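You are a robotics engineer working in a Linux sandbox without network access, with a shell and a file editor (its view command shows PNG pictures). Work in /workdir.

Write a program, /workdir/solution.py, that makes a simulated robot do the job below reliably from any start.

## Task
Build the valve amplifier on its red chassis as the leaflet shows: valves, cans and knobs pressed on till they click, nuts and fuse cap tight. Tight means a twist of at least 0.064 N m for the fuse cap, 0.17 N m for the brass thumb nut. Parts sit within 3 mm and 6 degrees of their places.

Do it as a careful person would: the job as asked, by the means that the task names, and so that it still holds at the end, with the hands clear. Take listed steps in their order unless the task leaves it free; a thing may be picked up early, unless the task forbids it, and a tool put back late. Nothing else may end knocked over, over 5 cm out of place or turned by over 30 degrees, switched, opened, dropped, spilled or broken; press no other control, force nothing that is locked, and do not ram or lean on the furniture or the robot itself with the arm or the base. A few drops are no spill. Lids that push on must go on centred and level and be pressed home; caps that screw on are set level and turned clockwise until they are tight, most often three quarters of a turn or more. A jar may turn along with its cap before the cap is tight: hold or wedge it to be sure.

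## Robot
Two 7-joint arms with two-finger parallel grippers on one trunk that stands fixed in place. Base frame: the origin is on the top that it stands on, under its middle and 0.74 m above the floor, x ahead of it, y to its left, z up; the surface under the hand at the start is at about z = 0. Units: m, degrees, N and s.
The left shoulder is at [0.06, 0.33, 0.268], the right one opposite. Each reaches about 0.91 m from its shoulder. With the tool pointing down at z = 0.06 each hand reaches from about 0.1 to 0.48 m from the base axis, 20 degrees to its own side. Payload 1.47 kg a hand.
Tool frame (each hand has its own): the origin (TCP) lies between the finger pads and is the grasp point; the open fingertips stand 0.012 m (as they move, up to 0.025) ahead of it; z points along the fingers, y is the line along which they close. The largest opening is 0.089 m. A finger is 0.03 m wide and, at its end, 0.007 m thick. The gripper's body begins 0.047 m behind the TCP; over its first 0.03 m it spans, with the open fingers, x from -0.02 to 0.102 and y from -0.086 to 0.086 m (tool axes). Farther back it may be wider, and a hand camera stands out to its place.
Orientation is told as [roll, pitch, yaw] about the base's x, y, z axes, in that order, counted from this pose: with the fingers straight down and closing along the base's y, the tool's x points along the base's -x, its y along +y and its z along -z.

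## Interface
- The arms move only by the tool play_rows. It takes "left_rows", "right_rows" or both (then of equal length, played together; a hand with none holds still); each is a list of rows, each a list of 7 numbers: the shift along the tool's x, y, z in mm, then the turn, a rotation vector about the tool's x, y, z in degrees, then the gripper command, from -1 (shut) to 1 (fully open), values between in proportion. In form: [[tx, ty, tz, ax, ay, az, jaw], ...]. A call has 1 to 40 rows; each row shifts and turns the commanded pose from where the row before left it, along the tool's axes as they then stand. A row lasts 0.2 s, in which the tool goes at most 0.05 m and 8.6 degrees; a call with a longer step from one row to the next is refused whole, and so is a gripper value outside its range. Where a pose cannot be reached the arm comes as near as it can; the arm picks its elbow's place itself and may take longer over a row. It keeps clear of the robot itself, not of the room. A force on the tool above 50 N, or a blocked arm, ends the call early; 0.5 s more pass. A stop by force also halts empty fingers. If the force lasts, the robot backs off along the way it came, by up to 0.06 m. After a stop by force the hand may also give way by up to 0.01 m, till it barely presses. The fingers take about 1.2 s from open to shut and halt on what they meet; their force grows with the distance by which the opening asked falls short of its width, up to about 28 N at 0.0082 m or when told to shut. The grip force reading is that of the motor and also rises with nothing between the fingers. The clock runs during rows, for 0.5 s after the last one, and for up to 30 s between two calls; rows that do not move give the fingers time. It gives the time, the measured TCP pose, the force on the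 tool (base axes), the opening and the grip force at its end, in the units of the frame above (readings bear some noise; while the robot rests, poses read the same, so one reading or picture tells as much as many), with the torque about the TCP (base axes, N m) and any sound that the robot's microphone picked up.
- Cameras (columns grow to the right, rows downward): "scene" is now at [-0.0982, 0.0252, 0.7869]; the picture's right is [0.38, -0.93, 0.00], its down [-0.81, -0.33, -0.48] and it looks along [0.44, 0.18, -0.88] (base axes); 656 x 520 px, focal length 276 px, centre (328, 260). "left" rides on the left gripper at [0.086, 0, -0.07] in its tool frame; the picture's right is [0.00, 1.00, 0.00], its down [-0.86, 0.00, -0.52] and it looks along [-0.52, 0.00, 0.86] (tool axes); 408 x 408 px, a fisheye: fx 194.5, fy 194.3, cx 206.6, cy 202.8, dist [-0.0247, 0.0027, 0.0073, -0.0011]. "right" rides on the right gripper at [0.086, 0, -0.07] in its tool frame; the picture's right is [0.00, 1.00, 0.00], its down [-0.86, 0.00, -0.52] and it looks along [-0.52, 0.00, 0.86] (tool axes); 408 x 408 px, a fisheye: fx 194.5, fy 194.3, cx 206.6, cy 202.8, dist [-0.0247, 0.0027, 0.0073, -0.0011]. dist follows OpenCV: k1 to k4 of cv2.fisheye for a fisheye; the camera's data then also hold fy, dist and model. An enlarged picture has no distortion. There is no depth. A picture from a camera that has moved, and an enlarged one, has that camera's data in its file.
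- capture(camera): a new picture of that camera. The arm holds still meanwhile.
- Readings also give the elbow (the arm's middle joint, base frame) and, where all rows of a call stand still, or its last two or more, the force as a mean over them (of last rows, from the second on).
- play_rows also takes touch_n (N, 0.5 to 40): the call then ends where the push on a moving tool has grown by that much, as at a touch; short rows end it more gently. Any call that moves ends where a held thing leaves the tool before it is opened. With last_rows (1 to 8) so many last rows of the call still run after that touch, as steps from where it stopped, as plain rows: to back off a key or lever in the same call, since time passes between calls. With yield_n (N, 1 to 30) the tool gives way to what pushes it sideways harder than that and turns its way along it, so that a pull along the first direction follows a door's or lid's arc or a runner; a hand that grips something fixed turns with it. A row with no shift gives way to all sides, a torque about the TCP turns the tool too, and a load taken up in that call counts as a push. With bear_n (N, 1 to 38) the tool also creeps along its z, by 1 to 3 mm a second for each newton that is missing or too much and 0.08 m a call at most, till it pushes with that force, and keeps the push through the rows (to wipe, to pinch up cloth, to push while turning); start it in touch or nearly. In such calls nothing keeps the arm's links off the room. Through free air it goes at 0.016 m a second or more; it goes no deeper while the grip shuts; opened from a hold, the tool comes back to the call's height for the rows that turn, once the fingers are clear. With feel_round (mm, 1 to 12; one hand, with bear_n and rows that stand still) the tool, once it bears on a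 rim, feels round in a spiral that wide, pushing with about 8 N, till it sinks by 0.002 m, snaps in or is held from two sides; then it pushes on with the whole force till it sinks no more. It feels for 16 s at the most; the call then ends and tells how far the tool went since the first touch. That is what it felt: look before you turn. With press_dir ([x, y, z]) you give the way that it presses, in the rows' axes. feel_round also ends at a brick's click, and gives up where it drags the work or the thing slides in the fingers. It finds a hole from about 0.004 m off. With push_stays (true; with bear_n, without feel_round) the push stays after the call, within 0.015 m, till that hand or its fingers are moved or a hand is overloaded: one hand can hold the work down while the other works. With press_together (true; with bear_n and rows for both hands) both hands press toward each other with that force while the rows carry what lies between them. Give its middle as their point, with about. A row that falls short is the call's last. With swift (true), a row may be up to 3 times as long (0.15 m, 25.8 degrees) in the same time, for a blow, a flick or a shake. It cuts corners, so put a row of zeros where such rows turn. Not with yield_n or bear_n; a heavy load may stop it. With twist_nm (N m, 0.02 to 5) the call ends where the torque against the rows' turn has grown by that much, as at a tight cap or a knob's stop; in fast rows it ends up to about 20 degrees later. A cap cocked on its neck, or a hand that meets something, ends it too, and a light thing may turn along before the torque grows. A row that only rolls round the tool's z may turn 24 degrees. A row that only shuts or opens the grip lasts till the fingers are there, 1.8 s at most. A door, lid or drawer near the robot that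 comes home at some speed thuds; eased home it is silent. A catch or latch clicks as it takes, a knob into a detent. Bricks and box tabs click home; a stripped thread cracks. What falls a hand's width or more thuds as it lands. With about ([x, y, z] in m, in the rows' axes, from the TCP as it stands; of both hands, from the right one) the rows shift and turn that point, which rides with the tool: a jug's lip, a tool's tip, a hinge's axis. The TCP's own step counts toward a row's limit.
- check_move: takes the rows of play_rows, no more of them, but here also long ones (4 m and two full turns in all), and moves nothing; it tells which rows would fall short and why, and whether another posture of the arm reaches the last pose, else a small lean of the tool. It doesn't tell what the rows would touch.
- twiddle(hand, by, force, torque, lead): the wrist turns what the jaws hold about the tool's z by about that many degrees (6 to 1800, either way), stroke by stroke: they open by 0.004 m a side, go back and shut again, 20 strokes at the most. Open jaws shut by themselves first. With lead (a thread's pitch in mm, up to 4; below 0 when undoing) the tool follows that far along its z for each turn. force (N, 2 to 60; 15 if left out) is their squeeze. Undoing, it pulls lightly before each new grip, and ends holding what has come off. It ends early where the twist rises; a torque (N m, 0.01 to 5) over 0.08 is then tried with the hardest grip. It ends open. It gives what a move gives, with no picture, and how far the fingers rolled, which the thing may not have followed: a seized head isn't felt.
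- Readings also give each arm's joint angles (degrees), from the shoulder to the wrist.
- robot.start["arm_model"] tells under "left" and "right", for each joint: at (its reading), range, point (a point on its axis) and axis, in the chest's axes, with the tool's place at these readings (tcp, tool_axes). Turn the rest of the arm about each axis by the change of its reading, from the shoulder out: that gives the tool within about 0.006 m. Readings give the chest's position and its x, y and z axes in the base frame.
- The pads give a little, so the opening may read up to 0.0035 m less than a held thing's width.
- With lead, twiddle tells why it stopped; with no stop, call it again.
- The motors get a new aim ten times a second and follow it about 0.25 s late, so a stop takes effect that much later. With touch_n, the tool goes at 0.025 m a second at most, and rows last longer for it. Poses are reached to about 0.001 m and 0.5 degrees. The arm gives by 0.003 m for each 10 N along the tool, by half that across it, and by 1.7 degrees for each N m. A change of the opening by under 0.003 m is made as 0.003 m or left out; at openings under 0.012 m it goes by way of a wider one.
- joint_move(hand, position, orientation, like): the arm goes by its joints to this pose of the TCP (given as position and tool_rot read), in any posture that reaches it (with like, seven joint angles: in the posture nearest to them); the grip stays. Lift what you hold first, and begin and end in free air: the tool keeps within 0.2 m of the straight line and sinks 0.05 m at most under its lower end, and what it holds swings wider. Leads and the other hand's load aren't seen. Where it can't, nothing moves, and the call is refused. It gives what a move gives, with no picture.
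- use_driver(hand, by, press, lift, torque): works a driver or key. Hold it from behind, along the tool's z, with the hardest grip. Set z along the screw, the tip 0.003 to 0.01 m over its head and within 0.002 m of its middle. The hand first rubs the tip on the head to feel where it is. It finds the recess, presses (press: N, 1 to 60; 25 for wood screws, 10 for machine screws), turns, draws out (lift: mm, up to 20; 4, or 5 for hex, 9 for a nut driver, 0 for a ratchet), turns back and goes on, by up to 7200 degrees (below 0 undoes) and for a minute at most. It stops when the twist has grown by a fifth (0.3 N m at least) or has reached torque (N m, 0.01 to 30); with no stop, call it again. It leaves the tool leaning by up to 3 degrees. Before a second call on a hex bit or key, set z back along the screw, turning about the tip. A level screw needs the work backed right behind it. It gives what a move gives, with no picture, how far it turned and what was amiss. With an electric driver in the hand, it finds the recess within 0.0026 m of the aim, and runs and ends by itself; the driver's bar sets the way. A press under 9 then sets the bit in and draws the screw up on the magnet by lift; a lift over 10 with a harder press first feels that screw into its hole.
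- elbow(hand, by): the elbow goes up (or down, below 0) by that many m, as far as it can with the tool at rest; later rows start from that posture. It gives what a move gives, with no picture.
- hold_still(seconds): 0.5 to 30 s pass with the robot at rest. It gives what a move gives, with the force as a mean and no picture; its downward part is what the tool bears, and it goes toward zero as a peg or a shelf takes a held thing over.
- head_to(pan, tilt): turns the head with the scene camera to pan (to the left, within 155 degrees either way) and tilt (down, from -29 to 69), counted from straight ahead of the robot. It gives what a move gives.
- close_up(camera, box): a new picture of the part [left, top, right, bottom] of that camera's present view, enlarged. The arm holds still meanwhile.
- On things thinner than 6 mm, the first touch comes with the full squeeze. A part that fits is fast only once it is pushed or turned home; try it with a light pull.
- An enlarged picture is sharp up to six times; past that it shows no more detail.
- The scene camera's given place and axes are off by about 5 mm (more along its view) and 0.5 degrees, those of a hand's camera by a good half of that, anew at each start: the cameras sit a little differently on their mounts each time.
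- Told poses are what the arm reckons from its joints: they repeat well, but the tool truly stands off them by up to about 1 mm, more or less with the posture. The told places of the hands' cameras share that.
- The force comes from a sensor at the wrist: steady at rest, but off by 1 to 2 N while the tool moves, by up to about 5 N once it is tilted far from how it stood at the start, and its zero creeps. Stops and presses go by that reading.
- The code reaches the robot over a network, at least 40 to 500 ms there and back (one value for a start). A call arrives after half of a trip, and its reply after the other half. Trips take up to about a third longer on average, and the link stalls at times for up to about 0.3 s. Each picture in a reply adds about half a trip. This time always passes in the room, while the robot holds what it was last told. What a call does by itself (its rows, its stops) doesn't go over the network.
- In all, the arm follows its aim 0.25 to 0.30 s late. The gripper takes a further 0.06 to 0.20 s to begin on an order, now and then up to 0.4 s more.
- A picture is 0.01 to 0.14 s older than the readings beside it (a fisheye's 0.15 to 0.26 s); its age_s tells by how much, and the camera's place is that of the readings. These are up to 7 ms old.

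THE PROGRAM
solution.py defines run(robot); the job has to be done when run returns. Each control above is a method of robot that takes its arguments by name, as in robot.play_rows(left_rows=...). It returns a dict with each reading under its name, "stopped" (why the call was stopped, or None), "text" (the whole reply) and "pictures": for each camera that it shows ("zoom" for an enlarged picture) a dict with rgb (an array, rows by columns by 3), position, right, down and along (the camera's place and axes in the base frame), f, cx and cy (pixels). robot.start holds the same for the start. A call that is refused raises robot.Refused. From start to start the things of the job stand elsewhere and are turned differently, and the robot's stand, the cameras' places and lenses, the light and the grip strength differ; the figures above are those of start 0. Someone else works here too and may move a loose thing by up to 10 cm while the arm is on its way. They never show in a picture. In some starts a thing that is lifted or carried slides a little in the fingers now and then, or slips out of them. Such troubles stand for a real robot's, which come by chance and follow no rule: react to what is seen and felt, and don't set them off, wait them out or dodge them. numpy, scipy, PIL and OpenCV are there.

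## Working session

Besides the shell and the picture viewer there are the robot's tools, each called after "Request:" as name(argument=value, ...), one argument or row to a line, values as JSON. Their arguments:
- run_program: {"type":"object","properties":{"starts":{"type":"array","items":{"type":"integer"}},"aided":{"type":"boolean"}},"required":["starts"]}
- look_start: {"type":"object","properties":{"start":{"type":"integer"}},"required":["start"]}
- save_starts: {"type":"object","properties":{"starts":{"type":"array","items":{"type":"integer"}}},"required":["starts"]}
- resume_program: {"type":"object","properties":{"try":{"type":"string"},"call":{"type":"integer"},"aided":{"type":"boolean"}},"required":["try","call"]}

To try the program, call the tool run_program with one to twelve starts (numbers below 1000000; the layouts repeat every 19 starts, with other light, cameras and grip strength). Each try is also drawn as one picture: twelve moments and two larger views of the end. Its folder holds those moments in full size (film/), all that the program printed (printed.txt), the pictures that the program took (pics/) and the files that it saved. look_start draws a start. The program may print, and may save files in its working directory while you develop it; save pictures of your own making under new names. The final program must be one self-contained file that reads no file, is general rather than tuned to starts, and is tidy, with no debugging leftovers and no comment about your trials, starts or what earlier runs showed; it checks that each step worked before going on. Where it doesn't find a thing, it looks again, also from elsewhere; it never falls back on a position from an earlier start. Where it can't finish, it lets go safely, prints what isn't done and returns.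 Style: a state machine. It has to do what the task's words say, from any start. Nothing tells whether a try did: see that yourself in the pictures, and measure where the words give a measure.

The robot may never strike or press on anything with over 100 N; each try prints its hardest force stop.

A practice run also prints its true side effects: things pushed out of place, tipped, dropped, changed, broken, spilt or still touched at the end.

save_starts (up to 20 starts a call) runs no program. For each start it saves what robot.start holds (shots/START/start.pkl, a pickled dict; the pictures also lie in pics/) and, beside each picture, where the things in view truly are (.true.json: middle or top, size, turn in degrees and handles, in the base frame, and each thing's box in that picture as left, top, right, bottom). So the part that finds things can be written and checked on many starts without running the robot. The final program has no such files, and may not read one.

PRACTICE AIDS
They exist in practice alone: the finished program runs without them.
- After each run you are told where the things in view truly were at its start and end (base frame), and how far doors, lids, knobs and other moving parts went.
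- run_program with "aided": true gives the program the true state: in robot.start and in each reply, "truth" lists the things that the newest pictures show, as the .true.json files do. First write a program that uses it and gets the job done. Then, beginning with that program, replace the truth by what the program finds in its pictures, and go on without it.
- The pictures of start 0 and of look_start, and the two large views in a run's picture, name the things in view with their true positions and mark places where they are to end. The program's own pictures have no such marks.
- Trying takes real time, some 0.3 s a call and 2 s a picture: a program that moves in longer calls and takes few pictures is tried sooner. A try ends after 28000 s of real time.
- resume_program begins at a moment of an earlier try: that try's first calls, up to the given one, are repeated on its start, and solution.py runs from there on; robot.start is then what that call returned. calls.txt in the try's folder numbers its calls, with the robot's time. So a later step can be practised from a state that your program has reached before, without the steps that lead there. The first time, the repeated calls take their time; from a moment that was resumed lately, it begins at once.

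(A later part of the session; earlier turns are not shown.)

```bash
cd /workdir; cat dev/src/35_vision* dev/src/55_eyes*
```

```text
# ---------------------------------------------------------------------------------------------- seeing

RANDOM = np.random.default_rng(0)


def tones(colours):
    """Brightness, yellowness, and redness beside the run from blue to yellow, all as logarithms."""
    red, green, blue = np.moveaxis(np.log(colours + 4), -1, 0)
    return np.stack([green, green - blue, red - green - 0.55 * (green - blue)], -1)


def likeness(values, colour):
    """From 0 to 1, how well tones fit a colour, given by its name or by its numbers in the table.
    Yellow counts as light, so that wood in shadow does not pass for a dark part."""
    values = values + values[..., 1:2] * np.float32([1.5, 0, 0])
    ranges = COLOUR_RANGES[list(COLOURS).index(colour) if isinstance(colour, str) else colour]
    inside = np.minimum(values - ranges[..., 0], ranges[..., 1] - values) * np.float32([3, 10, 14])
    return np.clip(np.minimum(np.minimum(inside[..., 0], inside[..., 1]), inside[..., 2]) + 0.5, 0, 1)


class View:
    """Pictures taken from one place, laid together on a square of a plane (by default a level one)."""

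    def __init__(self, pictures, camera, middle, half, step, axes=np.eye(3)):
        self.eye, self.step, self.axes = true_place(pictures[0], camera.error)[0], step, axes
        self.corner = middle - axes @ [half, half, 0]
        span = step * np.arange(2 * half / step)
        points = lattice(span, span, 0.0) @ axes.T + self.corner
        colours, depth = np.zeros(points.shape, np.float32), np.full(points.shape[:2], -np.inf)
        for picture in pictures:
            new, inside = resample(picture, camera.error, points)
            both = (inside > 0) & (depth > 0)
            if both.sum() > 500:
                new *= colours[both].sum() / new[both].sum()
            colours[inside > depth] = new[inside > depth]
            depth = np.maximum(depth, inside)
        self.colours = colours
        self.seen = (depth > 1).astype(np.uint8)
        self.levels = {}
        self.wood = self.wood_tones(camera.wood)

    def wood_tones(self, usual):
        """The tones of the bench top in this light, judged from what shows of it and of the mats."""
        values = tones(blurred(self.colours, 2))[::4, ::4][self.seen[::4, ::4] > 0]
        values = np.vstack([values, values + [0.25, 0.56, 0.08]])
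        values = values[(np.abs(values - usual) < [0.6, 0.13, 0.08]).all(1)]
        return np.float32(np.median(np.vstack([values, np.tile(usual, (300, 1))]), 0))

    def pixels(self, points):
        """Where points show, as (column, row)."""
        eye = np.float32((self.eye - self.corner) @ self.axes / self.step)
        rays = (np.float32(points) - np.float32(self.eye)) @ np.float32(self.axes)
        scale = eye[2] / np.maximum(-rays[..., 2], np.float32(0.005))
        return np.stack([rays[..., k] * scale + eye[k] for k in (1, 0)], -1)

    def hide(self, points):
        """Marks what lies behind the hull of the points as not seen."""
        points = points[(self.eye - points) @ self.axes[:, 2] > 0.005]
        if len(points):
            cv2.fillConvexPoly(self.seen, cv2.convexHull(np.clip(self.pixels(points), -2e4, 2e4).astype(np.int32)), 0)

    def shows(self, colour, points, blur):
        """From -1 to 1, how well the colour fits at each of a lattice of points; nought where they are not seen."""
        pixels = self.pixels(points)
        return (2 * likeness(sampled(self.at_level(blur)[0], pixels), colour) - 1) * sampled(self.seen, pixels)

    def line_field(self):
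        """The strength and doubled direction of the edges, each counted against those round it."""
        values = tones(blurred(self.colours, max(0.8, 0.4 * MM / self.step)))
        du, dv = (cv2.Sobel(values, -1, *order, scale=MM / self.step / 8) * np.float32([1, 2, 2]) for order in ((1, 0), (0, 1)))
        uu, uv, vv = (du * du).sum(-1), (du * dv).sum(-1), (dv * dv).sum(-1)
        scale = np.sqrt((uu + vv + 1e-6) * (blurred(uu + vv, 2.5 * MM / self.step) + 0.004))
        return np.stack([uu - vv, 2 * uv], -1) / scale[..., None]

    def at_level(self, blur):
        """The tones and the line field, softened."""
        if blur not in self.levels:
            sigma = blur / self.step
            self.levels[blur] = tones(blurred(self.colours, sigma)) - self.wood, blurred(self.line_field(), sigma)
        return self.levels[blur]


def sampled(image, pixels):
    return cv2.remap(image, pixels, None, cv2.INTER_LINEAR if image.dtype == np.float32 else cv2.INTER_NEAREST)


def agreement(kind, centres, axes, views, blur):
    """For each pose of the kind, how well its lines and colours show in the views."""
    sums, weights = np.zeros((2, 3, len(centres)))
    for view in views:
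        own, (points, across, outline, faces, colours) = kind.showing(axes, unit(view.eye - centres))
        points, beside, faces = (view.pixels(some @ np.float32(np.swapaxes(own, 1, 2)) + np.float32(centres[:, None]))
                                 for some in (points, points + (2 * MM + blur) * across, faces))
        values, lines = view.at_level(blur)
        (u, v), (even, odd) = np.moveaxis(beside - points, -1, 0), np.moveaxis(sampled(lines, points), -1, 0)
        for k, (value, weight) in enumerate((
                ((even * (u * u - v * v) + odd * 2 * u * v) / (u * u + v * v + 1e-6), sampled(view.seen, points)),
                (likeness(sampled(values, faces), colours), sampled(view.seen, faces)),
                (likeness(sampled(values, beside), kind.colour), sampled(view.seen, beside) * outline))):
            sums[k] += (value * weight).mean(1)
            weights[k] += weight.mean(1)
    return np.array([1, 1, -0.7]) @ (sums / (weights + 0.1)) * (weights[0] / len(views)) ** 0.35


def refine(kind, measure, centres, axes, blur, rounds):
    """Moves each pose uphill by trying others round it."""
    for k in range(rounds):
        size = 1.3 * blur * 0.5 ** (k / rounds)
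        shifts, turns = (np.concatenate([some, -some], 1) for some in RANDOM.normal(0, size, (2, len(centres), 24, 3)))
        tried_centres = centres[:, None] + shifts * [1, 1, 1.5]
        tried_axes = unit(axes[:, None] + turns * 2.5 / kind.length)
        scores = measure(tried_centres.reshape(-1, 3), tried_axes.reshape(-1, 3), blur).reshape(-1, 48)
        weights = np.maximum(np.argsort(np.argsort(scores), 1) - 41, 0)[..., None] / 21
        centres, axes = (tried_centres * weights).sum(1), unit((tried_axes * weights).sum(1))
    return centres, axes, measure(centres, axes, blur)


def distinct(centres, axes, scores, count, apart):
    """The best poses, no two of them alike."""
    scores, chosen = scores.copy(), []
    while len(chosen) < count and np.isfinite(scores.max()):
        chosen.append(best := scores.argmax())
        near = np.linalg.norm(centres - centres[best], axis=1) < apart
        scores[near & (axes @ axes[best] > 0.85)] = -np.inf
        scores[near] -= 0.1
    return centres[chosen], axes[chosen]


def square(middle, half, step, z):
    span = np.arange(-half, half, step)
    return lattice(middle[0] + span, middle[1] + span, z)


class Patch:
    """A square of the bench: views of it, and the heights of the things in it on which parts may rest."""

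    def __init__(self, views, middle, half, supports=(), barred=()):
        self.views, self.middle, self.half = views, middle * [1, 1, 0], half
        self.spots = square(middle, half + 0.05, 0.002, 0)
        self.relief = np.zeros(self.spots.shape[:2])
        for solid, top in [(solid, solid.centre[2] + solid.half[2]) for solid in supports] + [(solid, 1) for solid in barred]:
            self.relief = np.maximum(self.relief, top * (solid.distance(self.spots + solid.centre[2] * UP) < -0.003))

    def holds(self, part):
        return np.abs(part.centre - self.middle)[:2].max() < self.half

    def ground(self, points):
        cells = np.clip(np.rint((points - self.spots[0, 0]) / 0.002), 0, len(self.relief) - 1).astype(int)
        return self.relief[cells[..., 0], cells[..., 1]]

    def afloat(self, kind, centres, axes):
        """How far each pose is above what lies under it."""
        points = centres[:, None] + kind.underside(axes)
        return (points[..., 2] - self.ground(points)).min(1)

    def round_guesses(self, kind):
        """Poses of the kind strewn over the places where its colour stands out."""
        spots = square(self.middle, self.half, 0.002, 0.012)
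        spots[..., 2] += np.minimum(self.ground(spots), DECK * MM)
        seen = sum(sampled(view.seen, view.pixels(spots)) for view in self.views)
        shows = (seen + sum(view.shows(kind.colour, spots, 2 * MM) for view in self.views)) / np.maximum(2 * seen, 1)
        weight = np.clip(blurred(shows, 2) - np.maximum(blurred(shows, 12), 0.2), 0, 0.3) + 1e-6
        count = int(np.clip(100 * weight.sum(), 3000, 20000))
        centres = spots.reshape(-1, 3)[spread_over(weight.ravel(), count)] + RANDOM.normal(0, 2 * MM, (count, 3))
        tilts = np.radians(RANDOM.choice([*kind.rests, kind.rests[0]], count))[:, None]
        axes = heading(RANDOM.uniform(0, 360, count)) * np.sin(tilts) + UP * np.cos(tilts)
        return centres - self.afloat(kind, centres, axes)[:, None] * UP, axes

    def rectangles(self, colour, length, width, z):
        """For each heading the place where such a rectangle is best filled with the colour; the best first."""
        spots = square(self.middle, self.half + 0.1, 0.004, z)
        shows = np.float32(sum(view.shows(colour, spots, 2 * MM) for view in self.views))
        offsets, found = square([0, 0], 0.182, 0.004, 0), []
        for yaw in np.arange(0, 180, 2.0):
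            inside = (np.abs(offsets @ rotation(yaw * UP)) < [length / 2, width / 2, 1]).all(-1)
            match = cv2.filter2D(shows, -1, np.float32(inside / inside.sum()), borderType=cv2.BORDER_CONSTANT)
            found += [(match.max(), spots.reshape(-1, 3)[match.argmax()], yaw + turn) for turn in (0, 180)]
        return sorted(found, key=lambda option: -option[0])

    def plate_guesses(self, kind):
        length, width = (np.array(kind.size[:2]) - 2 * kind.rim) * MM
        _, centres, yaws = zip(*self.rectangles(kind.colour, length, width, 0.018 if kind is GUARD else BOARD / 2))
        return np.array(centres), heading(np.array(yaws))

    def candidates(self, kind, expected=()):
        """The likeliest poses of the kind, with those to which the expected parts lead; the best first."""
        def measure(centres, axes, blur):
            afloat = self.afloat(kind, centres, axes)
            toll = np.maximum(afloat - 0.003, 0) / 0.04 + np.maximum(-afloat - 0.001, 0) / 0.012
            toll += kind.doubt * np.clip(4 * np.abs(axes[:, 2]) - 1.2, 0, 1)
            toll += np.maximum(angle_between(axes, UP) - max(kind.rests) - 30, 0) / 60
            return agreement(kind, centres, axes, self.views, blur) - toll

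        centres, axes = self.round_guesses(kind) if isinstance(kind, Round) else self.plate_guesses(kind)
        scores = np.concatenate([measure(centres[k:k + 1000], axes[k:k + 1000], 2 * MM) for k in range(0, len(axes), 1000)])
        count = 10 if isinstance(kind, Round) and self.half > 0.1 else 3
        centres, axes = distinct(centres, axes, scores, 3 * count, 0.012)
        centres, axes = distinct(*refine(kind, measure, centres, axes, 2 * MM, 6), count, 0.008)
        centres = np.vstack([centres, centres, *(part.centre for part in expected)])
        axes = np.vstack([axes, -axes, *(part.axis for part in expected)])
        centres, axes = distinct(*refine(kind, measure, centres, axes, MM, 10), count + 2 + len(expected), 0.005)
        found = [Part(kind, *pose) for pose in zip(*refine(kind, measure, centres, axes, 0.5 * MM, 8))]
        return sorted(found, key=lambda part: -part.score)

    def cloth(self):
        """A box round the green cloth, as far as it shows; or None."""
        spots = square(self.middle, self.half, 0.003, 0.015)
        green = np.uint8(sum(view.shows("green", spots, 2 * MM) for view in self.views) > 0.5)
        labels = cv2.connectedComponents(cv2.morphologyEx(green, cv2.MORPH_OPEN, disc(2)))[1]
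        sizes = np.bincount(labels.ravel(), labels.ravel() > 0)
        if sizes.max() < 150:
            return None
        (x, y), size, yaw = cv2.minAreaRect(np.float32(spots[labels == sizes.argmax()][:, :2]))
        return box([x, y, 0.015], [*np.subtract(size, 0.015), 0.03], yaw)


def find_leaflet(view):
    """The leaflet as a solid that leans back from its foot, a 42 cm line between wood and paper; or None."""
    along, depth = grid(np.linspace(-0.205, 0.205, 28), [0.004, 0.01])
    ends, back = grid([-1, 1], [0.004, 0.008, 0.012, 0.016])
    paper = np.r_[np.c_[depth, along], np.c_[back, 0.204 * ends]] @ np.eye(2, 3)
    wood = np.r_[np.c_[-depth, along], np.c_[back, 0.218 * ends]] @ np.eye(2, 3)
    x, y = grid(np.arange(0.36, 0.62, 0.003), np.arange(0.05, 0.35, 0.006))
    feet, best = np.c_[x, y, 0 * x], (0.3, None, None)
    for yaw in np.arange(-20, 21.0):
        inner, outer = (feet[:, None] + some @ rotation(yaw * UP).T for some in (paper, wood))
        scores = (view.shows("wood", outer, MM) + view.shows("cream", inner, MM) - view.shows("wood", inner, MM)).mean(1) / 3
        best = max(best, (scores.max(), feet[scores.argmax()], yaw), key=lambda option: option[0])
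    if best[1] is None:
        return None
    axes = rotation(best[2] * UP) @ rotation([0, 24, 0])
    return Solid(best[1] + axes @ [0.05, 0, 0.14], axes, np.array([0.05, 0.215, 0.165]))
# ---------------------------------------------------------------------------------------------- looking round

SIDES = (np.array([0.25, -0.12, 0]), np.array([0.29, 0.5, 0]))
MIDDLE = np.array([0.28, 0.22, 0])
OUTSKIRTS = (np.array([0.25, -0.45, 0]), np.array([0.28, 0.8, 0]), np.array([0.1, 0.0, 0]))


def corners(middle, half):
    return middle + half * np.array([[-1, -1, 0], [-1, 1, 0], [1, -1, 0], [1, 1, 0]])


def nearer_hand(point):
    return "left" if point[1] > 0.17 else "right"


class Eyes:
    """Keeps the picture of the bench up to date by looking at it with the hand cameras."""

    def __init__(self, rig, bench, mover):
        self.rig, self.bench, self.mover = rig, bench, mover

    def view(self, hand, middle, half, on_deck=False):
        """A view of a level square, less what the robot, the leaflet and the amplifier hide of it."""
        rig, bench = self.rig, self.bench
        tiles = corners(middle, half / 2) if half > 0.15 else [middle]
        pictures = [rig.photograph(hand, corners(tile, half / np.sqrt(len(tiles)) + 0.005)) for tile in tiles]
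        view = View(pictures, rig.cameras[hand], middle, half, np.clip(half / 200, 0.0003, 0.0007))
        for points in (*np.split(finger_points(rig.opening(hand)), 2), BODY_POINTS[BODY_POINTS[:, 0] < 0.04]):
            view.hide(placed(points, *rig.pose(hand)))
        arms = rig.arms[hand].links(rig.joints(hand))[:2] + rig.arms[OTHER[hand]].links(rig.joints(OTHER[hand]))
        for solid in bench.tall_solids() + [replace(link, half=link.half * [0.8, 0.8, 1]) for link in arms]:
            points = solid.surface(0.02)
            view.hide(points if solid is bench.leaflet else points[points[:, 2] > (DECK + (1 if on_deck else -1)) * MM])
        return view

    def views(self, middle, half, azimuth, slant, distance, on_deck=False):
        """Two views of a level square from opposite sides."""
        hand, views = nearer_hand(middle), []
        marks = np.vstack([middle, corners(middle, 0.6 * half)])
        if (self.rig.pose(hand)[0] - middle) @ heading(azimuth) < 0:
            azimuth += 180
        for side in (azimuth, azimuth + 180):
            self.mover.look_at(hand, marks, side, slant, distance, side if half > 0.15 else None)
            views.append(self.view(hand, middle, half, on_deck))
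        if half > 0.15:
            self.rig.cameras[hand].wood = np.mean([view.wood for view in views], 0)
        return views

    def survey(self, middle, half, kinds, azimuth=0, on_deck=False):
        """Finds the parts of these kinds on a square of the bench, or of the chassis's deck."""
        views = self.views(middle, half, azimuth, 16 if half > 0.15 else 24, max(2 * half, 0.27), on_deck)
        if half > 0.15 and not on_deck:
            self.bench.note_boards(Patch(views, middle, half))
        self.bench.note_parts(self.bench.patch(views, middle, half, on_deck), kinds)

    def inspect(self, part):
        """A close look at both ends of a part. Gives the part as it is seen then, or None if it is not there."""
        half, on_deck = part.kind.length / 2 + 0.025, self.bench.on_deck(part.centre)
        across_arm = bearing(part.centre - self.rig.arms[nearer_hand(part.centre)].foot) + 90
        azimuth = bearing(part.axis) if abs(part.axis[2]) < 0.8 and part.kind is not GUARD else across_arm
        views = self.views(part.centre, min(half, 0.15), azimuth, 28, max(0.22, 2 * half), on_deck)
        patch = self.bench.patch(views, part.centre, half, on_deck)
        seen = self.bench.note_again(part, patch.candidates(part.kind, [part]))
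        if seen:
            seen.axis = UP * np.sign(seen.axis[2]) if abs(seen.axis[2]) > 0.99 else seen.axis
            seen.centre -= np.clip(patch.afloat(seen.kind, seen.centre[None], seen.axis[None])[0], -0.0015, 0) * UP
        return seen

    def find_chassis(self):
        """Looks for the red chassis from high up, and for the leaflet behind it; its dials tell how it is turned."""
        rig, bench = self.rig, self.bench
        bench.chassis = None
        for middle, azimuth in itertools.product((MIDDLE, *SIDES), (180, 90)):
            hand = "left" if middle[1] > 0.3 else "right"
            self.mover.look_at(hand, corners(middle, 0.1), azimuth, 15, 0.475, azimuth)
            ahead = middle + [0.05, 0, 0]
            view = View([rig.photograph(hand, corners(ahead + 0.04 * UP, 0.21))], rig.cameras[hand], ahead, 0.36, 0.001)
            bench.leaflet = bench.leaflet or find_leaflet(view)
            if bench.leaflet:
                view.hide(bench.leaflet.surface(0.05))
            for _, (x, y, _), yaw in Patch([view], middle, 0.2).rectangles("red", 0.27, 0.17, DECK * MM)[:2]:
                guess = Chassis(x, y, yaw)
                sighting = self.sighting(hand, guess, np.arange(-6, 7, 2))
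                if len(sighting[2]) >= 2:
                    chassis, miss = fit_chassis(guess, [sighting], rig.cameras, False)
                    if miss < 0.002:
                        bench.chassis = chassis
                        return sighting
        raise Setback("the chassis was not found")

    def sighting(self, hand, chassis, turns=(0,)):
        picture = self.rig.photograph(hand, chassis.dial_strip())
        return hand, picture, find_dials(picture, self.rig.cameras[hand].error, chassis, turns)

    def dial_marks(self):
        return self.bench.chassis.at([(x, y + side, DECK) for x, y in DIALS for side in (-15, 15)])

    def calibrate(self, hand, sightings):
        """Sees the dials from three sides, which tells where the camera truly sits on the hand."""
        marks = self.dial_marks()
        outward = bearing(marks.mean(0) - self.rig.arms[hand].foot)
        for turn, slant, distance in ((-100, 5, 0.25), (0, 18, 0.33), (100, 5, 0.25)):
            self.mover.look_at(hand, marks, outward + turn, slant, distance, outward + turn)
            sightings.append(self.sighting(hand, self.bench.chassis))
        if sum(len(dials) for _, _, dials in sightings[-3:]) < 6:
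            raise Setback("the dials did not show")
        self.bench.chassis, miss = fit_chassis(self.bench.chassis, sightings, self.rig.cameras, True)
        if miss > 0.003:
            raise Setback("the chassis was moved while it was being measured")

    def check_chassis(self, hand):
        """Takes a new look at the dials, as the chassis stands loose."""
        bench = self.bench
        for _ in range(2):
            self.mover.look_at(hand, self.dial_marks(), bench.chassis.yaw - 90, 12, 0.26)
            sighting = self.sighting(hand, bench.chassis, (0, -2, 2))
            if len(sighting[2]) >= 2:
                seen, miss = fit_chassis(bench.chassis, [sighting], self.rig.cameras, False)
                if miss < 0.001:
                    bench.chassis = bench.chassis.updated(seen)
                    return
            self.find_chassis()
        raise Setback("the dials did not show")

    def check_hold(self, hand, hold):
        """How the part lies in the fingers now, as the hand's own camera sees it."""
        p, R = self.rig.pose(hand)
        part = hold.part(p, R)
        self.rig.photograph(hand, np.vstack([part.skin() + way * 0.012 for way in (R[:, 0], -R[:, 0], R[:, 2], -R[:, 2])]))
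        return hold
```

```bash
cd /workdir; cat dev/src/50_motion* dev/src/60_plan*
```

```text
# ---------------------------------------------------------------------------------------------- getting about

NO_POINTS = np.zeros((0, 3))
FAIRWAY = 0.32   # the x at which there is the most room between the robot and the back of the bench


def stacked(poses):
    return np.array([p for p, _ in poses]), np.array([R for _, R in poses])


def lifted(pose, by):
    return pose[0] + by * UP, pose[1]


def drawn_back(pose, by):
    return pose[0] - by * pose[1][:, 2], pose[1]


class Mover:
    """Takes the hands from place to place, clear of everything that is known to stand on the bench."""

    def __init__(self, rig, bench):
        self.rig, self.bench = rig, bench
        self.load = {hand: NO_POINTS for hand in OTHER}   # the skin of what each hand holds, in tool axes

    def park_pose(self, hand):
        direction, distance, height = PARK[hand]
        return self.rig.arms[hand].foot + distance * heading(direction) + height * UP, pointing_down(direction)

    def parked(self, hand):
        return np.linalg.norm(self.rig.pose(hand)[0] - self.park_pose(hand)[0]) < 0.02

    def obstacles(self, hand, but=None):
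        """What stands on the bench, and the other arm as it stands when it is parked."""
        other = OTHER[hand]
        arm = self.rig.arms[other]
        q = self.rig.joints(other) if self.parked(other) else arm.solve(*stacked([self.park_pose(other)]))[0][0]
        return self.bench.solids(but) + arm.links(q)

    def skin(self, hand):
        return np.vstack([hand_points(max(self.rig.jaws[hand], self.rig.opening(hand))), self.load[hand]])

    def sweep(self, hand, start, end):
        """Poses from one to another by way of evenly turning joints, which keeps within the joints' limits;
        but the way neither sags nor bulges toward the back of the bench."""
        arm = self.rig.arms[hand]
        q, ease = arm.solve(*stacked([start, end]))
        if ease.min() < -20:
            return None
        for count in range(1, 80):
            share = np.linspace(0, 1, count + 1)
            p, R = arm.forward(q[0] + share[:, None] * (q[1] - q[0]))[:2]
            chord = np.linspace(p[0], p[-1], count + 1)
            p[:, 0], p[:, 2] = np.minimum(p[:, 0], np.maximum(chord[:, 0], FAIRWAY)), np.maximum(p[:, 2], chord[:, 2])
            turns = np.linalg.norm(rotation_vector(R[1:] @ np.swapaxes(R[:-1], 1, 2)), axis=1)
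            if np.linalg.norm(np.diff(p, axis=0), axis=1).max() < 0.075 and turns.max() < 20:
                return [*zip(p[1:-1], R[1:-1]), end]
        return None

    def raised(self, hand, pose, points, height):
        """The pose lifted until all the points are above the height, and drawn in as far as reach demands."""
        p, R = pose
        arm = self.rig.arms[hand]
        lift = max(0.0, height - placed(points, p, R)[:, 2].min())
        options = p + lift * UP + np.linspace(0, lift, 8)[:, None] * unit((arm.foot - p) * [1, 1, 0])
        ease = arm.solve(options, np.tile(R, (8, 1, 1)))[1]
        return options[np.argmax(ease > 0)], R

    def route(self, hand, goal, beside=()):
        """A clear way to the goal (up, across and down, as low as the things on the bench allow), or None."""
        start, points, solids = self.rig.pose(hand), self.skin(hand), [*self.bench.solids(), *beside]
        at_ends = room(points, *stacked([start, goal]), solids).min() - 0.002
        for detour, height in itertools.product((0, 0.4, 1), (0.07, 0.12, 0.175, 0.22, 0.29)):
            high_start, high_goal = high = [self.raised(hand, pose, points, height) for pose in (start, goal)]
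            wide_start, wide_goal = ((p + [detour * (FAIRWAY - p[0]), 0, 0], R) for p, R in high)
            across = self.sweep(hand, wide_start, wide_goal)
            if across is None:
                continue
            if detour:
                across = legs(high_start, [wide_start], 0.05) + across + legs(wide_goal, [high_goal], 0.05)
            level = [pose for a, b in itertools.pairwise([high_start, *across]) for pose in line(a, b, 0.02, 7)]
            upright = line(start, high_start, 0.015, 8) + line(high_goal, goal, 0.015, 8)
            if (room(points, *stacked(level), solids).min() >= (0.012 if height < 0.175 else min(0.012, at_ends))
                    and room(points, *stacked(upright), solids).min() >= min(0.003, at_ends)):
                up = legs(start, [high_start], 0.05) if high_start[0][2] > start[0][2] else []
                down = [high_goal] + line(high_goal, goal, 0.05, 8) if high_goal[0][2] > goal[0][2] else []
                return up + across + down + [goal]
        return None

    def drive(self, paths):
        stopped = self.rig.follow(paths, swift=True)
        for hand, path in paths.items():
            p, R = self.rig.pose(hand)
            if stopped or np.linalg.norm(p - path[-1][0]) > 0.008 or np.abs(R - path[-1][1]).max() > 0.06:
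                raise Setback(f"the {hand} hand did not get there: {stopped or 'out of reach'}")

    def hand_solids(self, hand):
        """Roughly the room that a hand and its load take up."""
        bunches = bunched(placed(self.skin(hand), *self.rig.pose(hand)))
        return [box((bunch.min(0) + bunch.max(0)) / 2, np.ptp(bunch, axis=0)) for bunch in bunches]

    def parking(self, hand):
        """The way to the parking place as {hand: path}; nothing if the hand is there already."""
        if self.parked(hand):
            return {}
        path = self.route(hand, self.park_pose(hand), self.hand_solids(OTHER[hand]))
        if path is None:
            raise Setback(f"no clear way to park the {hand} hand")
        return {hand: path}

    def park(self, hand):
        if path := self.parking(hand):
            self.drive(path)

    def go(self, hand, goal, later=(), meeting=False):
        """Takes a hand to its goal, if the arm can also go on from there through the later poses.
        The other hand gets out of the way, unless the two are meeting."""
        other = OTHER[hand]
        if len(self.load[hand]) and not meeting:
            self.park(other)
        path = self.route(hand, goal, self.hand_solids(other) if meeting else ())
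        if path is None:
            return False
        whole, aside = {hand: path + legs(path[-1], later)}, {} if meeting else self.parking(other)
        if aside and not self.rig.reaches(whole | aside):
            self.drive(aside)
            aside = {}
        if not aside and not self.rig.reaches(whole):
            return False
        self.drive({hand: path} | aside)
        return True

    def feel_way(self, hand, pose):
        """Goes straight to a pose, ready to stop at a touch. Gives the distance by which it was stopped short."""
        if self.rig.move(hand, *pose, touch_n=4):
            return np.linalg.norm(self.rig.pose(hand)[0] - pose[0])
        return 0.0

    def back_off(self, hand):
        """Frees a hand that has no load from what it may grip, and draws it back from the other hand;
        or takes a hand up from whatever it is close to."""
        rig, empty = self.rig, not len(self.load[hand])
        if empty and rig.jaws[hand] == 0:
            rig.grip(hand, min(rig.opening(hand) + 0.008, FULL_OPENING))
        p, R = rig.pose(hand)
        if np.linalg.norm(p - rig.pose(OTHER[hand])[0]) < 0.12:
            if empty:
                rig.move(hand, *drawn_back((p, R), 0.08))
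        elif room(self.skin(hand), p[None], R[None], self.bench.solids(), 0.03)[0] < 0.03:
            rig.shift(hand, 0.06 * UP)

    def look_at(self, hand, marks, azimuth, slant, distance, facing=None):
        """Points the hand down where its camera sees the marks from about this side, slant and distance."""
        arm, camera = self.rig.arms[hand], self.rig.cameras[hand]
        facing = bearing(self.rig.pose(hand)[1][:, 0]) if facing is None else facing
        swing, steep, far, turn = grid(np.arange(-60, 61, 20.0), [1, 0.6, 0.2], [1, 1.25, 1.6], np.arange(-180, 180, 20.0))
        slants = np.radians(slant * steep)[:, None]
        eyes = marks.mean(0) + distance * far[:, None] * (np.sin(slants) * heading(azimuth + swing) + np.cos(slants) * UP)
        R = pointing_down(facing + turn)
        p = eyes - R @ camera.place
        points, solids, rays = self.skin(hand), self.obstacles(hand), unit((marks - eyes[:, None]) @ R)
        behind_hand = cKDTree(unit(points - camera.place)).query(rays)[0] < 0.05
        off_axis = angle_between(rays, camera.axes[:, 2])
        cost = (np.abs(swing) / 50 + 2 * (1 - steep) + 2 * (far - 1) + np.abs(turn) / 200 + shortfall(arm.solve(p, R)[1])
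                + (4 * (behind_hand | (off_axis > 56)) + (off_axis / 45) ** 3).mean(1))

        def hindrance(rows):
            sight = np.linspace(marks, eyes[rows, None], 40, axis=2)[:, :, 3:]
            blocked = clearance(sight, solids).min(2) < 0
            return 4 * blocked.mean(1) + np.where(room(points, p[rows], R[rows], solids, 0.03) > 0.02, 0, np.inf)

        if not any(self.go(hand, (p[i], R[i])) for i, _ in itertools.islice(best_of(cost, p, R, hindrance), 12)):
            raise Setback("found nowhere to look from")


def room(points, p, R, solids, limit=0.015):
    """For each pose, how much room the bench top and the solids leave round the points (tool axes)."""
    return np.minimum(gaps(points, p, R, solids, limit), (R[:, 2] @ points.T).min(1) + p[:, 2])


def best_of(cost, p, R, extra_cost):
    """Yields (index, total cost) of poses, best first. The extra cost, slow to work out, is only asked for
    where it can matter. A caller who asks for more did not like the last pose, so its likes are put back."""
    total, known = cost.astype(float), np.zeros(len(cost), bool)
    while len(total) and np.isfinite(total.min()):
        best = total.argmin()
        if known[best]:
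            yield best, total[best]
            total += 0.7 * ((np.linalg.norm(p - p[best], axis=1) < 0.05) & (np.abs(R - R[best]).max((1, 2)) < 0.3))
            total[best] = np.inf
        else:
            rows = np.argsort(np.where(known, np.inf, total))[:min(60 + known.sum() // 2, 3000)]
            rows = rows[~known[rows] & np.isfinite(total[rows])]
            total[rows] += extra_cost(rows)
            known[rows] = True


def legs(start, poses, step=0.03):
    """Straight, unhurried legs through the poses, with a halt at the end of each."""
    return [pose for a, b in itertools.pairwise([start, *poses]) for pose in line(a, b, step, 8) + [b]]


def shortfall(ease):
    """The cost of working near the limits of the joints."""
    return np.where(ease < 1, np.inf, np.maximum(0, 1 - ease / 12) ** 2)


# ---------------------------------------------------------------------------------------------- planning

TIP = tip_depth(0.025)
PAD_CORNERS = np.array([[x, 0, z] for x in (-PAD_WIDTH / 2, PAD_WIDTH / 2) for z in (TIP - PAD_LENGTH, TIP)])
RELEASE = 0.010                 # how much wider than a part the fingers open to let go of it
PASSING, PUTTING_DOWN = 1.5, 6  # the costs of these detours; one unit is a little less room or a poorer grip


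@dataclass
class Hold:
    """How a part lies in the fingers, in tool axes. The fields may have a row for each of many holds."""
    kind: Round | Plate
    centre: np.ndarray
    axis: np.ndarray
    width: np.ndarray
    cost: np.ndarray

    def __getitem__(self, rows):
        return Hold(self.kind, *(np.asarray(values)[rows] for values in (self.centre, self.axis, self.width, self.cost)))

    def tool_pose(self, centre, axes):
        """The tool's pose that gives the part this centre and these axes."""
        R = axes @ np.swapaxes(frame(self.axis, np.cross([0, 1, 0], self.axis) + 1e-3 * UP), -1, -2)
        return centre - (R @ self.centre[..., None])[..., 0], R

    def aimed(self, R, target):
        """The tool's pose nearest to the given axes that puts the part where the target is."""
        axis = R @ self.axis
        across = np.cross(axis, target.axis * np.sign(axis @ target.axis))
        R = rotation(unit(across) * np.degrees(np.arcsin(np.linalg.norm(across)))) @ R
        return target.centre - R @ self.centre, R

    def part(self, p, R):
        return Part(self.kind, p + R @ self.centre, R @ self.axis)

    def skin(self):
        return Part(self.kind, self.centre, self.axis).skin(0.008)

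    def as_taken(self, part, p, R):
        """This hold, as it comes out when the fingers close on the part at this pose and square it up."""
        if abs(self.axis[1]) > 0.5:
            return replace(self, centre=(part.centre - p) @ R * [1, 0, 1])
        axis = unit(part.axis @ R * [1, 0, 1])
        return replace(self, centre=(part.centre - p) @ R * [1, 0, 1], axis=axis * np.sign(axis @ self.axis))

    def pad_span(self):
        """From where to where the pads reach along the part's axis."""
        along = np.sum((PAD_CORNERS - self.centre[..., None, :]) * self.axis[..., None, :], -1)
        return along.min(-1), along.max(-1)


@cache
def holds_of(kind):
    """The ways of holding a kind of part, each with a cost for how little of the pads it uses."""
    if kind is GUARD:
        x, depth = grid(np.arange(-0.04, 0.041, 0.02), np.array([0.005, 0.0035, 0.002]))
        centres = np.c_[x, 0 * x, tip_depth(2 * kind.radius) - depth]
        return Hold(kind, centres, np.tile([1.0, 0, 0], (len(x), 1)), 0 * x + 2 * kind.radius, 30 * np.abs(x) + 0.002 / depth)
    reach, step = kind.length / 2, np.clip(kind.length / 12, 0.0015, 0.005)
    angle, along, beside = grid(np.radians(np.arange(0, 360, 15)), np.arange(-reach - 0.012, reach + 0.012, step),
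                                np.arange(-4, 5) * 0.003)
    axes = np.c_[np.sin(angle), 0 * angle, -np.cos(angle)]
    centres = TIP * UP - along[:, None] * axes - beside[:, None] * np.cross([0, 1, 0], axes)
    heights = np.arange(0.25 * MM - reach, reach, 0.5 * MM)
    x, _, z = np.moveaxis(centres[:, None] + heights[:, None] * axes[:, None], -1, 0)
    inside = np.minimum(PAD_WIDTH / 2 - np.abs(x), np.minimum(TIP - z, z - TIP + PAD_LENGTH))
    radii = kind.radius_at(heights) * (inside > 0)
    widths = 2 * radii.max(1)
    touching = (inside > 0) & (radii > widths[:, None] / 2 - 0.6 * MM)
    margin, contact = (inside * touching).max(1) + 1e-9, touching.sum(1) * 0.5 * MM + 1e-9
    off_centre = (x * touching).sum(1) * 0.5 * MM / contact
    costs = 0.5 * (0.004 / margin) ** 2 + 0.5 * (0.005 / contact) ** 2 + 0.3 * (off_centre / 0.01) ** 2 + 3 * np.abs(centres[:, 0])
    rows = (widths > 1.7 * kind.radius) & (costs < 2.5) & (z.min(1) - kind.radius * np.abs(axes[:, 0]) > -0.034)
    x, depth = grid(np.arange(-3, 4) * 0.003, np.array([0.001, 0.004, 0.007]))
    by_the_ends = (np.c_[x, 0 * x, tip_depth(kind.length) - depth], np.tile([0.0, 1, 0], (len(x), 1)), 0 * x + kind.length,
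                   1 + 50 * np.abs(x) + 0.3 * kind.radius / (depth + 0.003))
    return Hold(kind, *(np.concatenate([some[rows], more]) for some, more in zip((centres, axes, widths, costs), by_the_ends)))


def attitudes(part):
    """All the axes of a part that come to the same."""
    if part.kind is GUARD:
        return frame(np.array([part.axis, -part.axis]), UP)
    return frame(part.axis, UP + [1e-3, 0, 0]) @ rotation(np.arange(0, 360, 10.0)[:, None] * UP)


def crowding(gap, enough):
    return np.where(gap < 0.5 * MM, np.inf, 2 * np.maximum(0, 1 - gap / enough) ** 2)


def leaning(R, most=52):
    lean = angle_between(R[..., 2], -UP)
    return np.where(lean > most, np.inf, (lean / 45) ** 2)


class Planner:
    """Chooses hands, holds and poses for one step of the leaflet; without a step, for putting a part aside."""

    def __init__(self, rig, bench, mover, kind, step=None):
        self.rig, self.bench, self.mover, self.step = rig, bench, mover, step
        self.holds = holds_of(kind)
        self.tried_picks = []
        self.fitting_costs = {hand: self.costs_of_fitting(hand) if step else self.holds.cost + np.inf for hand in OTHER}

    def strain(self, hand, p, R, openings, solids):
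        """The cost of coming straight down to each pose: a long reach, joints near their limits, little room."""
        arm, cost = self.rig.arms[hand], np.full(len(p), np.inf)
        flat = [solid for solid in solids if solid.half[1] > 0.05 and solid.half[2] < 0.01]
        others = [solid for solid in solids if not any(solid is one for one in flat)]
        for opening in np.unique(openings):
            rows = np.flatnonzero(openings == opening)
            points = np.vstack([hand_points(opening), finger_points(max(opening - RELEASE, 0))])
            gap = np.full(len(rows), 0.006)
            for lift in (0, 0.015, 0.035, 0.06):
                gap = np.minimum(gap, gaps(points, p[rows] + lift * UP, R[rows], others, 0.006))
                rows, gap = rows[gap > 0.5 * MM], gap[gap > 0.5 * MM]
            cost[rows] = crowding(gap, 0.006) + crowding(room(points, p[rows], R[rows], flat, 0.003), 0.003) / 2
        rows = np.isfinite(cost)
        cost[rows] += shortfall(arm.solve(p[rows], R[rows])[1]) + (np.linalg.norm(p[rows] - arm.foot, axis=1) / 0.7) ** 4
        return cost

    def fitting_options(self, hand, holds):
        """For each of the holds and each way round, the tool's pose with the part at its place, and the cost."""
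        target = self.bench.seated(self.step)
        axes = attitudes(target)
        index, way = grid(np.arange(len(holds.cost)), np.arange(len(axes)))
        p, R = holds[index].tool_pose(target.centre, axes[way])
        cost = leaning(R) * (3 if self.step.clicks else 1)
        rows = np.flatnonzero(np.isfinite(cost))
        cost[rows] += self.strain(hand, p[rows], R[rows], holds.width[index[rows]] + RELEASE, self.mover.obstacles(hand))
        return p, R, cost

    def costs_of_fitting(self, hand):
        """The cost of fitting the part from each hold; only those that are square to the pads are gone into."""
        holds = self.holds
        beside = np.abs(np.cross(holds.centre - TIP * UP, holds.axis)[:, 1])
        upright = holds.axis[:, 2] < -0.99
        likely = np.where(upright, np.isin(np.rint(beside / MM), (0, 6)), (beside < 0.004) & (holds.axis[:, 2] < -0.7))
        rows = np.flatnonzero(likely & (holds.cost < 1.5) | (holds.kind is GUARD))
        costs = np.full(len(holds.cost), np.inf)
        costs[rows] = self.fitting_options(hand, holds[rows])[2].reshape(len(rows), -1).min(1)
        return costs + holds.cost

    def rule_out(self, hand, hold):
        """Remembers that the hand could not get to the place with a hold at this angle."""
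        self.fitting_costs[hand][angle_between(self.holds.axis, hold.axis) < 8] = np.inf

    def fittings(self, hand, hold):
        """The cost of fitting the part as the hand holds it, and the poses in which to try it, the best first."""
        if np.isinf(self.fitting_costs[hand][angle_between(self.holds.axis, hold.axis) < 8]).all():
            return np.inf, []
        p, R, cost = self.fitting_options(hand, hold[None])
        cost += angle_between(R[:, :, 0], self.rig.pose(hand)[1][:, 0]) / 1500
        return cost.min(), [(p[i], R[i]) for i, _ in itertools.islice(best_of(cost, p, R, lambda rows: 0), 8)]

    def passing_costs(self, hand, holds):
        """For each of the hand's holds and each of the other hand's, the cost of passing the part on and fitting it."""
        space = self.holds.pad_span()[0] - holds.pad_span()[1][:, None]
        cost = self.holds.cost + self.fitting_costs[OTHER[hand]] + np.clip(0.006 - space, 0, None) * 60
        awkward = PASSING + 0.4 * (holds.axis[:, :1] > 0.5)
        return np.where((space > 0) & (holds.axis[:, 2:] > -0.15) & (np.abs(holds.axis[:, 1:2]) < 0.5), cost + awkward, np.inf)

    def picks(self, part):
        """Yields ways to pick the part up, as (hand, hold, opening, pose), the best with what follows first."""
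        holds, axes = self.holds, attitudes(part)
        index, way = grid(np.arange(len(holds.cost)), np.arange(len(axes)))
        p, R = holds[index].tool_pose(part.centre, axes[way])
        rows = np.isfinite(leaning(R)) & (placed(PAD_CORNERS, p, R)[..., 2].min(1) > -0.01)
        index, p, R = index[rows], p[rows], R[rows]
        _, first, alike = np.unique(R.round(3).reshape(-1, 9) + 0, axis=0, return_index=True, return_inverse=True)
        cost = holds.cost[index] + 0.7 * leaning(R)
        for tried_p, tried_R in self.tried_picks:
            cost += 1.5 * ((np.linalg.norm(p - tried_p, axis=1) < 0.01) & (np.abs(np.abs(R) - np.abs(tried_R)).max((1, 2)) < 0.3))
        options = []
        for hand, arm in self.rig.arms.items():
            onward = np.minimum(self.fitting_costs[hand], self.passing_costs(hand, holds).min(1, initial=PUTTING_DOWN))
            in_reach = arm.solve(np.tile(part.centre, (len(first), 1)), R[first])[1][alike] > -10
            onward += 0.4 * (hand != nearer_hand(part.centre))
            for play, toll in ((0.016, 0), (0.008, 0.3)):
                options.append((np.full(len(p), hand), np.minimum(holds.width[index] + play, FULL_OPENING), index, p, R,
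                                np.where(in_reach, cost + onward[index] + toll, np.inf)))
        hands, openings, index, p, R, cost = map(np.concatenate, zip(*options))
        solids = {hand: self.mover.obstacles(hand, part) for hand in OTHER}

        def strain(rows):
            extra = np.zeros(len(rows))
            for hand in np.unique(hands[rows]):
                own = rows[hands[rows] == hand]
                extra[hands[rows] == hand] = self.strain(hand, p[own], R[own], openings[own], solids[hand])
            return extra

        for i, _ in best_of(cost, p, R, strain):
            yield str(hands[i]), holds[index[i]], openings[i], (p[i], R[i])

    def handovers(self, hand, hold):
        """Yields the other hand's hold and both hands' poses for passing the part on in the air, the best first."""
        costs = self.passing_costs(hand, hold[None])[0]
        if costs.min() > PUTTING_DOWN:
            return
        taker, other = self.holds[costs.argmin()], OTHER[hand]
        points = {hand: hand_points(hold.width + RELEASE), other: hand_points(taker.width + 0.024)}
        own = cKDTree(placed(points[hand], *hold.tool_pose(np.zeros(3), np.eye(3))))
        turns = [turn for turn in (90, 270, 0, 180) if own.query(
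            placed(points[other], *taker.tool_pose(np.zeros(3), rotation(turn * UP)))[np.abs(points[other][:, 2]) > 0.026])[0].min() > 0.008]
        y, swing, rise, roll, turn = grid([-0.06, 0.03], [-30, 0, 30], [0, 20, 45, 70], np.arange(0, 360, 15.0), turns)
        toward = heading(np.sign(self.rig.arms[other].foot[1]) * 90 + swing)
        axis = toward * np.cos(np.radians(rise))[:, None] + UP * np.sin(np.radians(rise))[:, None]
        axes = frame(axis) @ rotation(roll[:, None] * UP)
        centres = np.c_[np.interp(rise, [0, 45], [0.35, 0.31]), y, 0.25 + 0 * y]
        poses = {hand: hold.tool_pose(centres, axes), other: taker.tool_pose(centres, axes @ rotation(turn[:, None] * UP))}
        cost = 0.5 * (turn % 180 == 0) + np.abs(swing) / 150 + sum(0.2 * leaning(R, 100) for _, R in poses.values())
        solids = self.bench.solids()

        def strain(rows):
            return sum(shortfall(self.rig.arms[who].solve(p[rows], R[rows])[1] / 2)
                       + crowding(room(points[who], p[rows], R[rows], solids, 0.03) - 0.01, 0.02) for who, (p, R) in poses.items())

        for i, _ in best_of(cost, *poses[hand], strain):
            yield taker, {who: (p[i], R[i]) for who, (p, R) in poses.items()}

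    def resting_places(self, hand, hold):
        """Yields poses in which to set the part down on the bare bench, where both hands can get at it if may be."""
        kind, solids = hold.kind, self.mover.obstacles(hand)
        x, y = grid(np.arange(0.08, 0.5, 0.02), np.arange(-0.3, 0.7, 0.02))
        spots = np.c_[x, y, 0 * x + 0.004]
        free = clearance(spots, solids) - np.hypot(kind.length / 2, kind.radius)
        worth = np.where(free > 0.015, np.minimum(free, 0.05) * 40, -np.inf)
        for who, arm in self.rig.arms.items():
            worth -= np.minimum(shortfall(arm.solve(spots, pointing_down(bearing(spots - arm.foot) + 180))[1] / 2), 3 + 9 * (who == hand))
        rests = [(UP, 0), (-UP, 2)] * (kind is not GUARD) + [(heading(way), 1) for way in np.arange(0, 360, 45.0)]
        options = []
        for spot, (axis, toll) in itertools.product(np.argsort(-worth)[:40:4], rests):
            centre = spots[spot] * [1, 1, 0] - kind.underside(axis[None])[..., 2].min() * UP
            p, R = hold.tool_pose(centre, attitudes(Part(kind, centre, axis)))
            options.append((p, R, toll - worth[spot] + leaning(R, 60)))
        p, R, cost = map(np.concatenate, zip(*options))
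        openings = np.full(len(p), min(hold.width + RELEASE, FULL_OPENING))
        for i, _ in best_of(cost, p, R, lambda rows: self.strain(hand, p[rows] + 0.002 * UP, R[rows], openings[rows], solids)):
            yield p[i], R[i]

    def strokes(self):
        """Yields (hand, first pose, angle) of the longest turns that a hand can give the screwed part, the best first."""
        part = self.bench.seated(self.step)
        depth = part.kind.length / 2 - 0.009
        bearings = np.arange(0, -720, -5.0)
        R = pointing_down(bearings)
        p = np.tile(part.centre + (depth + TIP) * UP, (len(R), 1))
        openings, options = np.full(len(p), 2 * part.kind.radius + RELEASE), []
        for hand in OTHER:
            strain = self.strain(hand, p, R, openings, self.mover.obstacles(hand, self.step))
            for first, count in itertools.product(range(72), (4, 6, 8, 10, 12, 16, 20, 24, 30, 36, 44, 52, 60)):
                options.append((strain[first:first + count + 1].max() + 6 / np.sqrt(count), hand, first, count))
        tried = []
        for cost, hand, first, count in sorted(options):
            if np.isfinite(cost) and not any(hand == who and (start - first) % 72 + span <= count for who, start, span in tried):
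                tried.append((hand, first, count))
                yield hand, (p[first], R[first]), 5.0 * count
```

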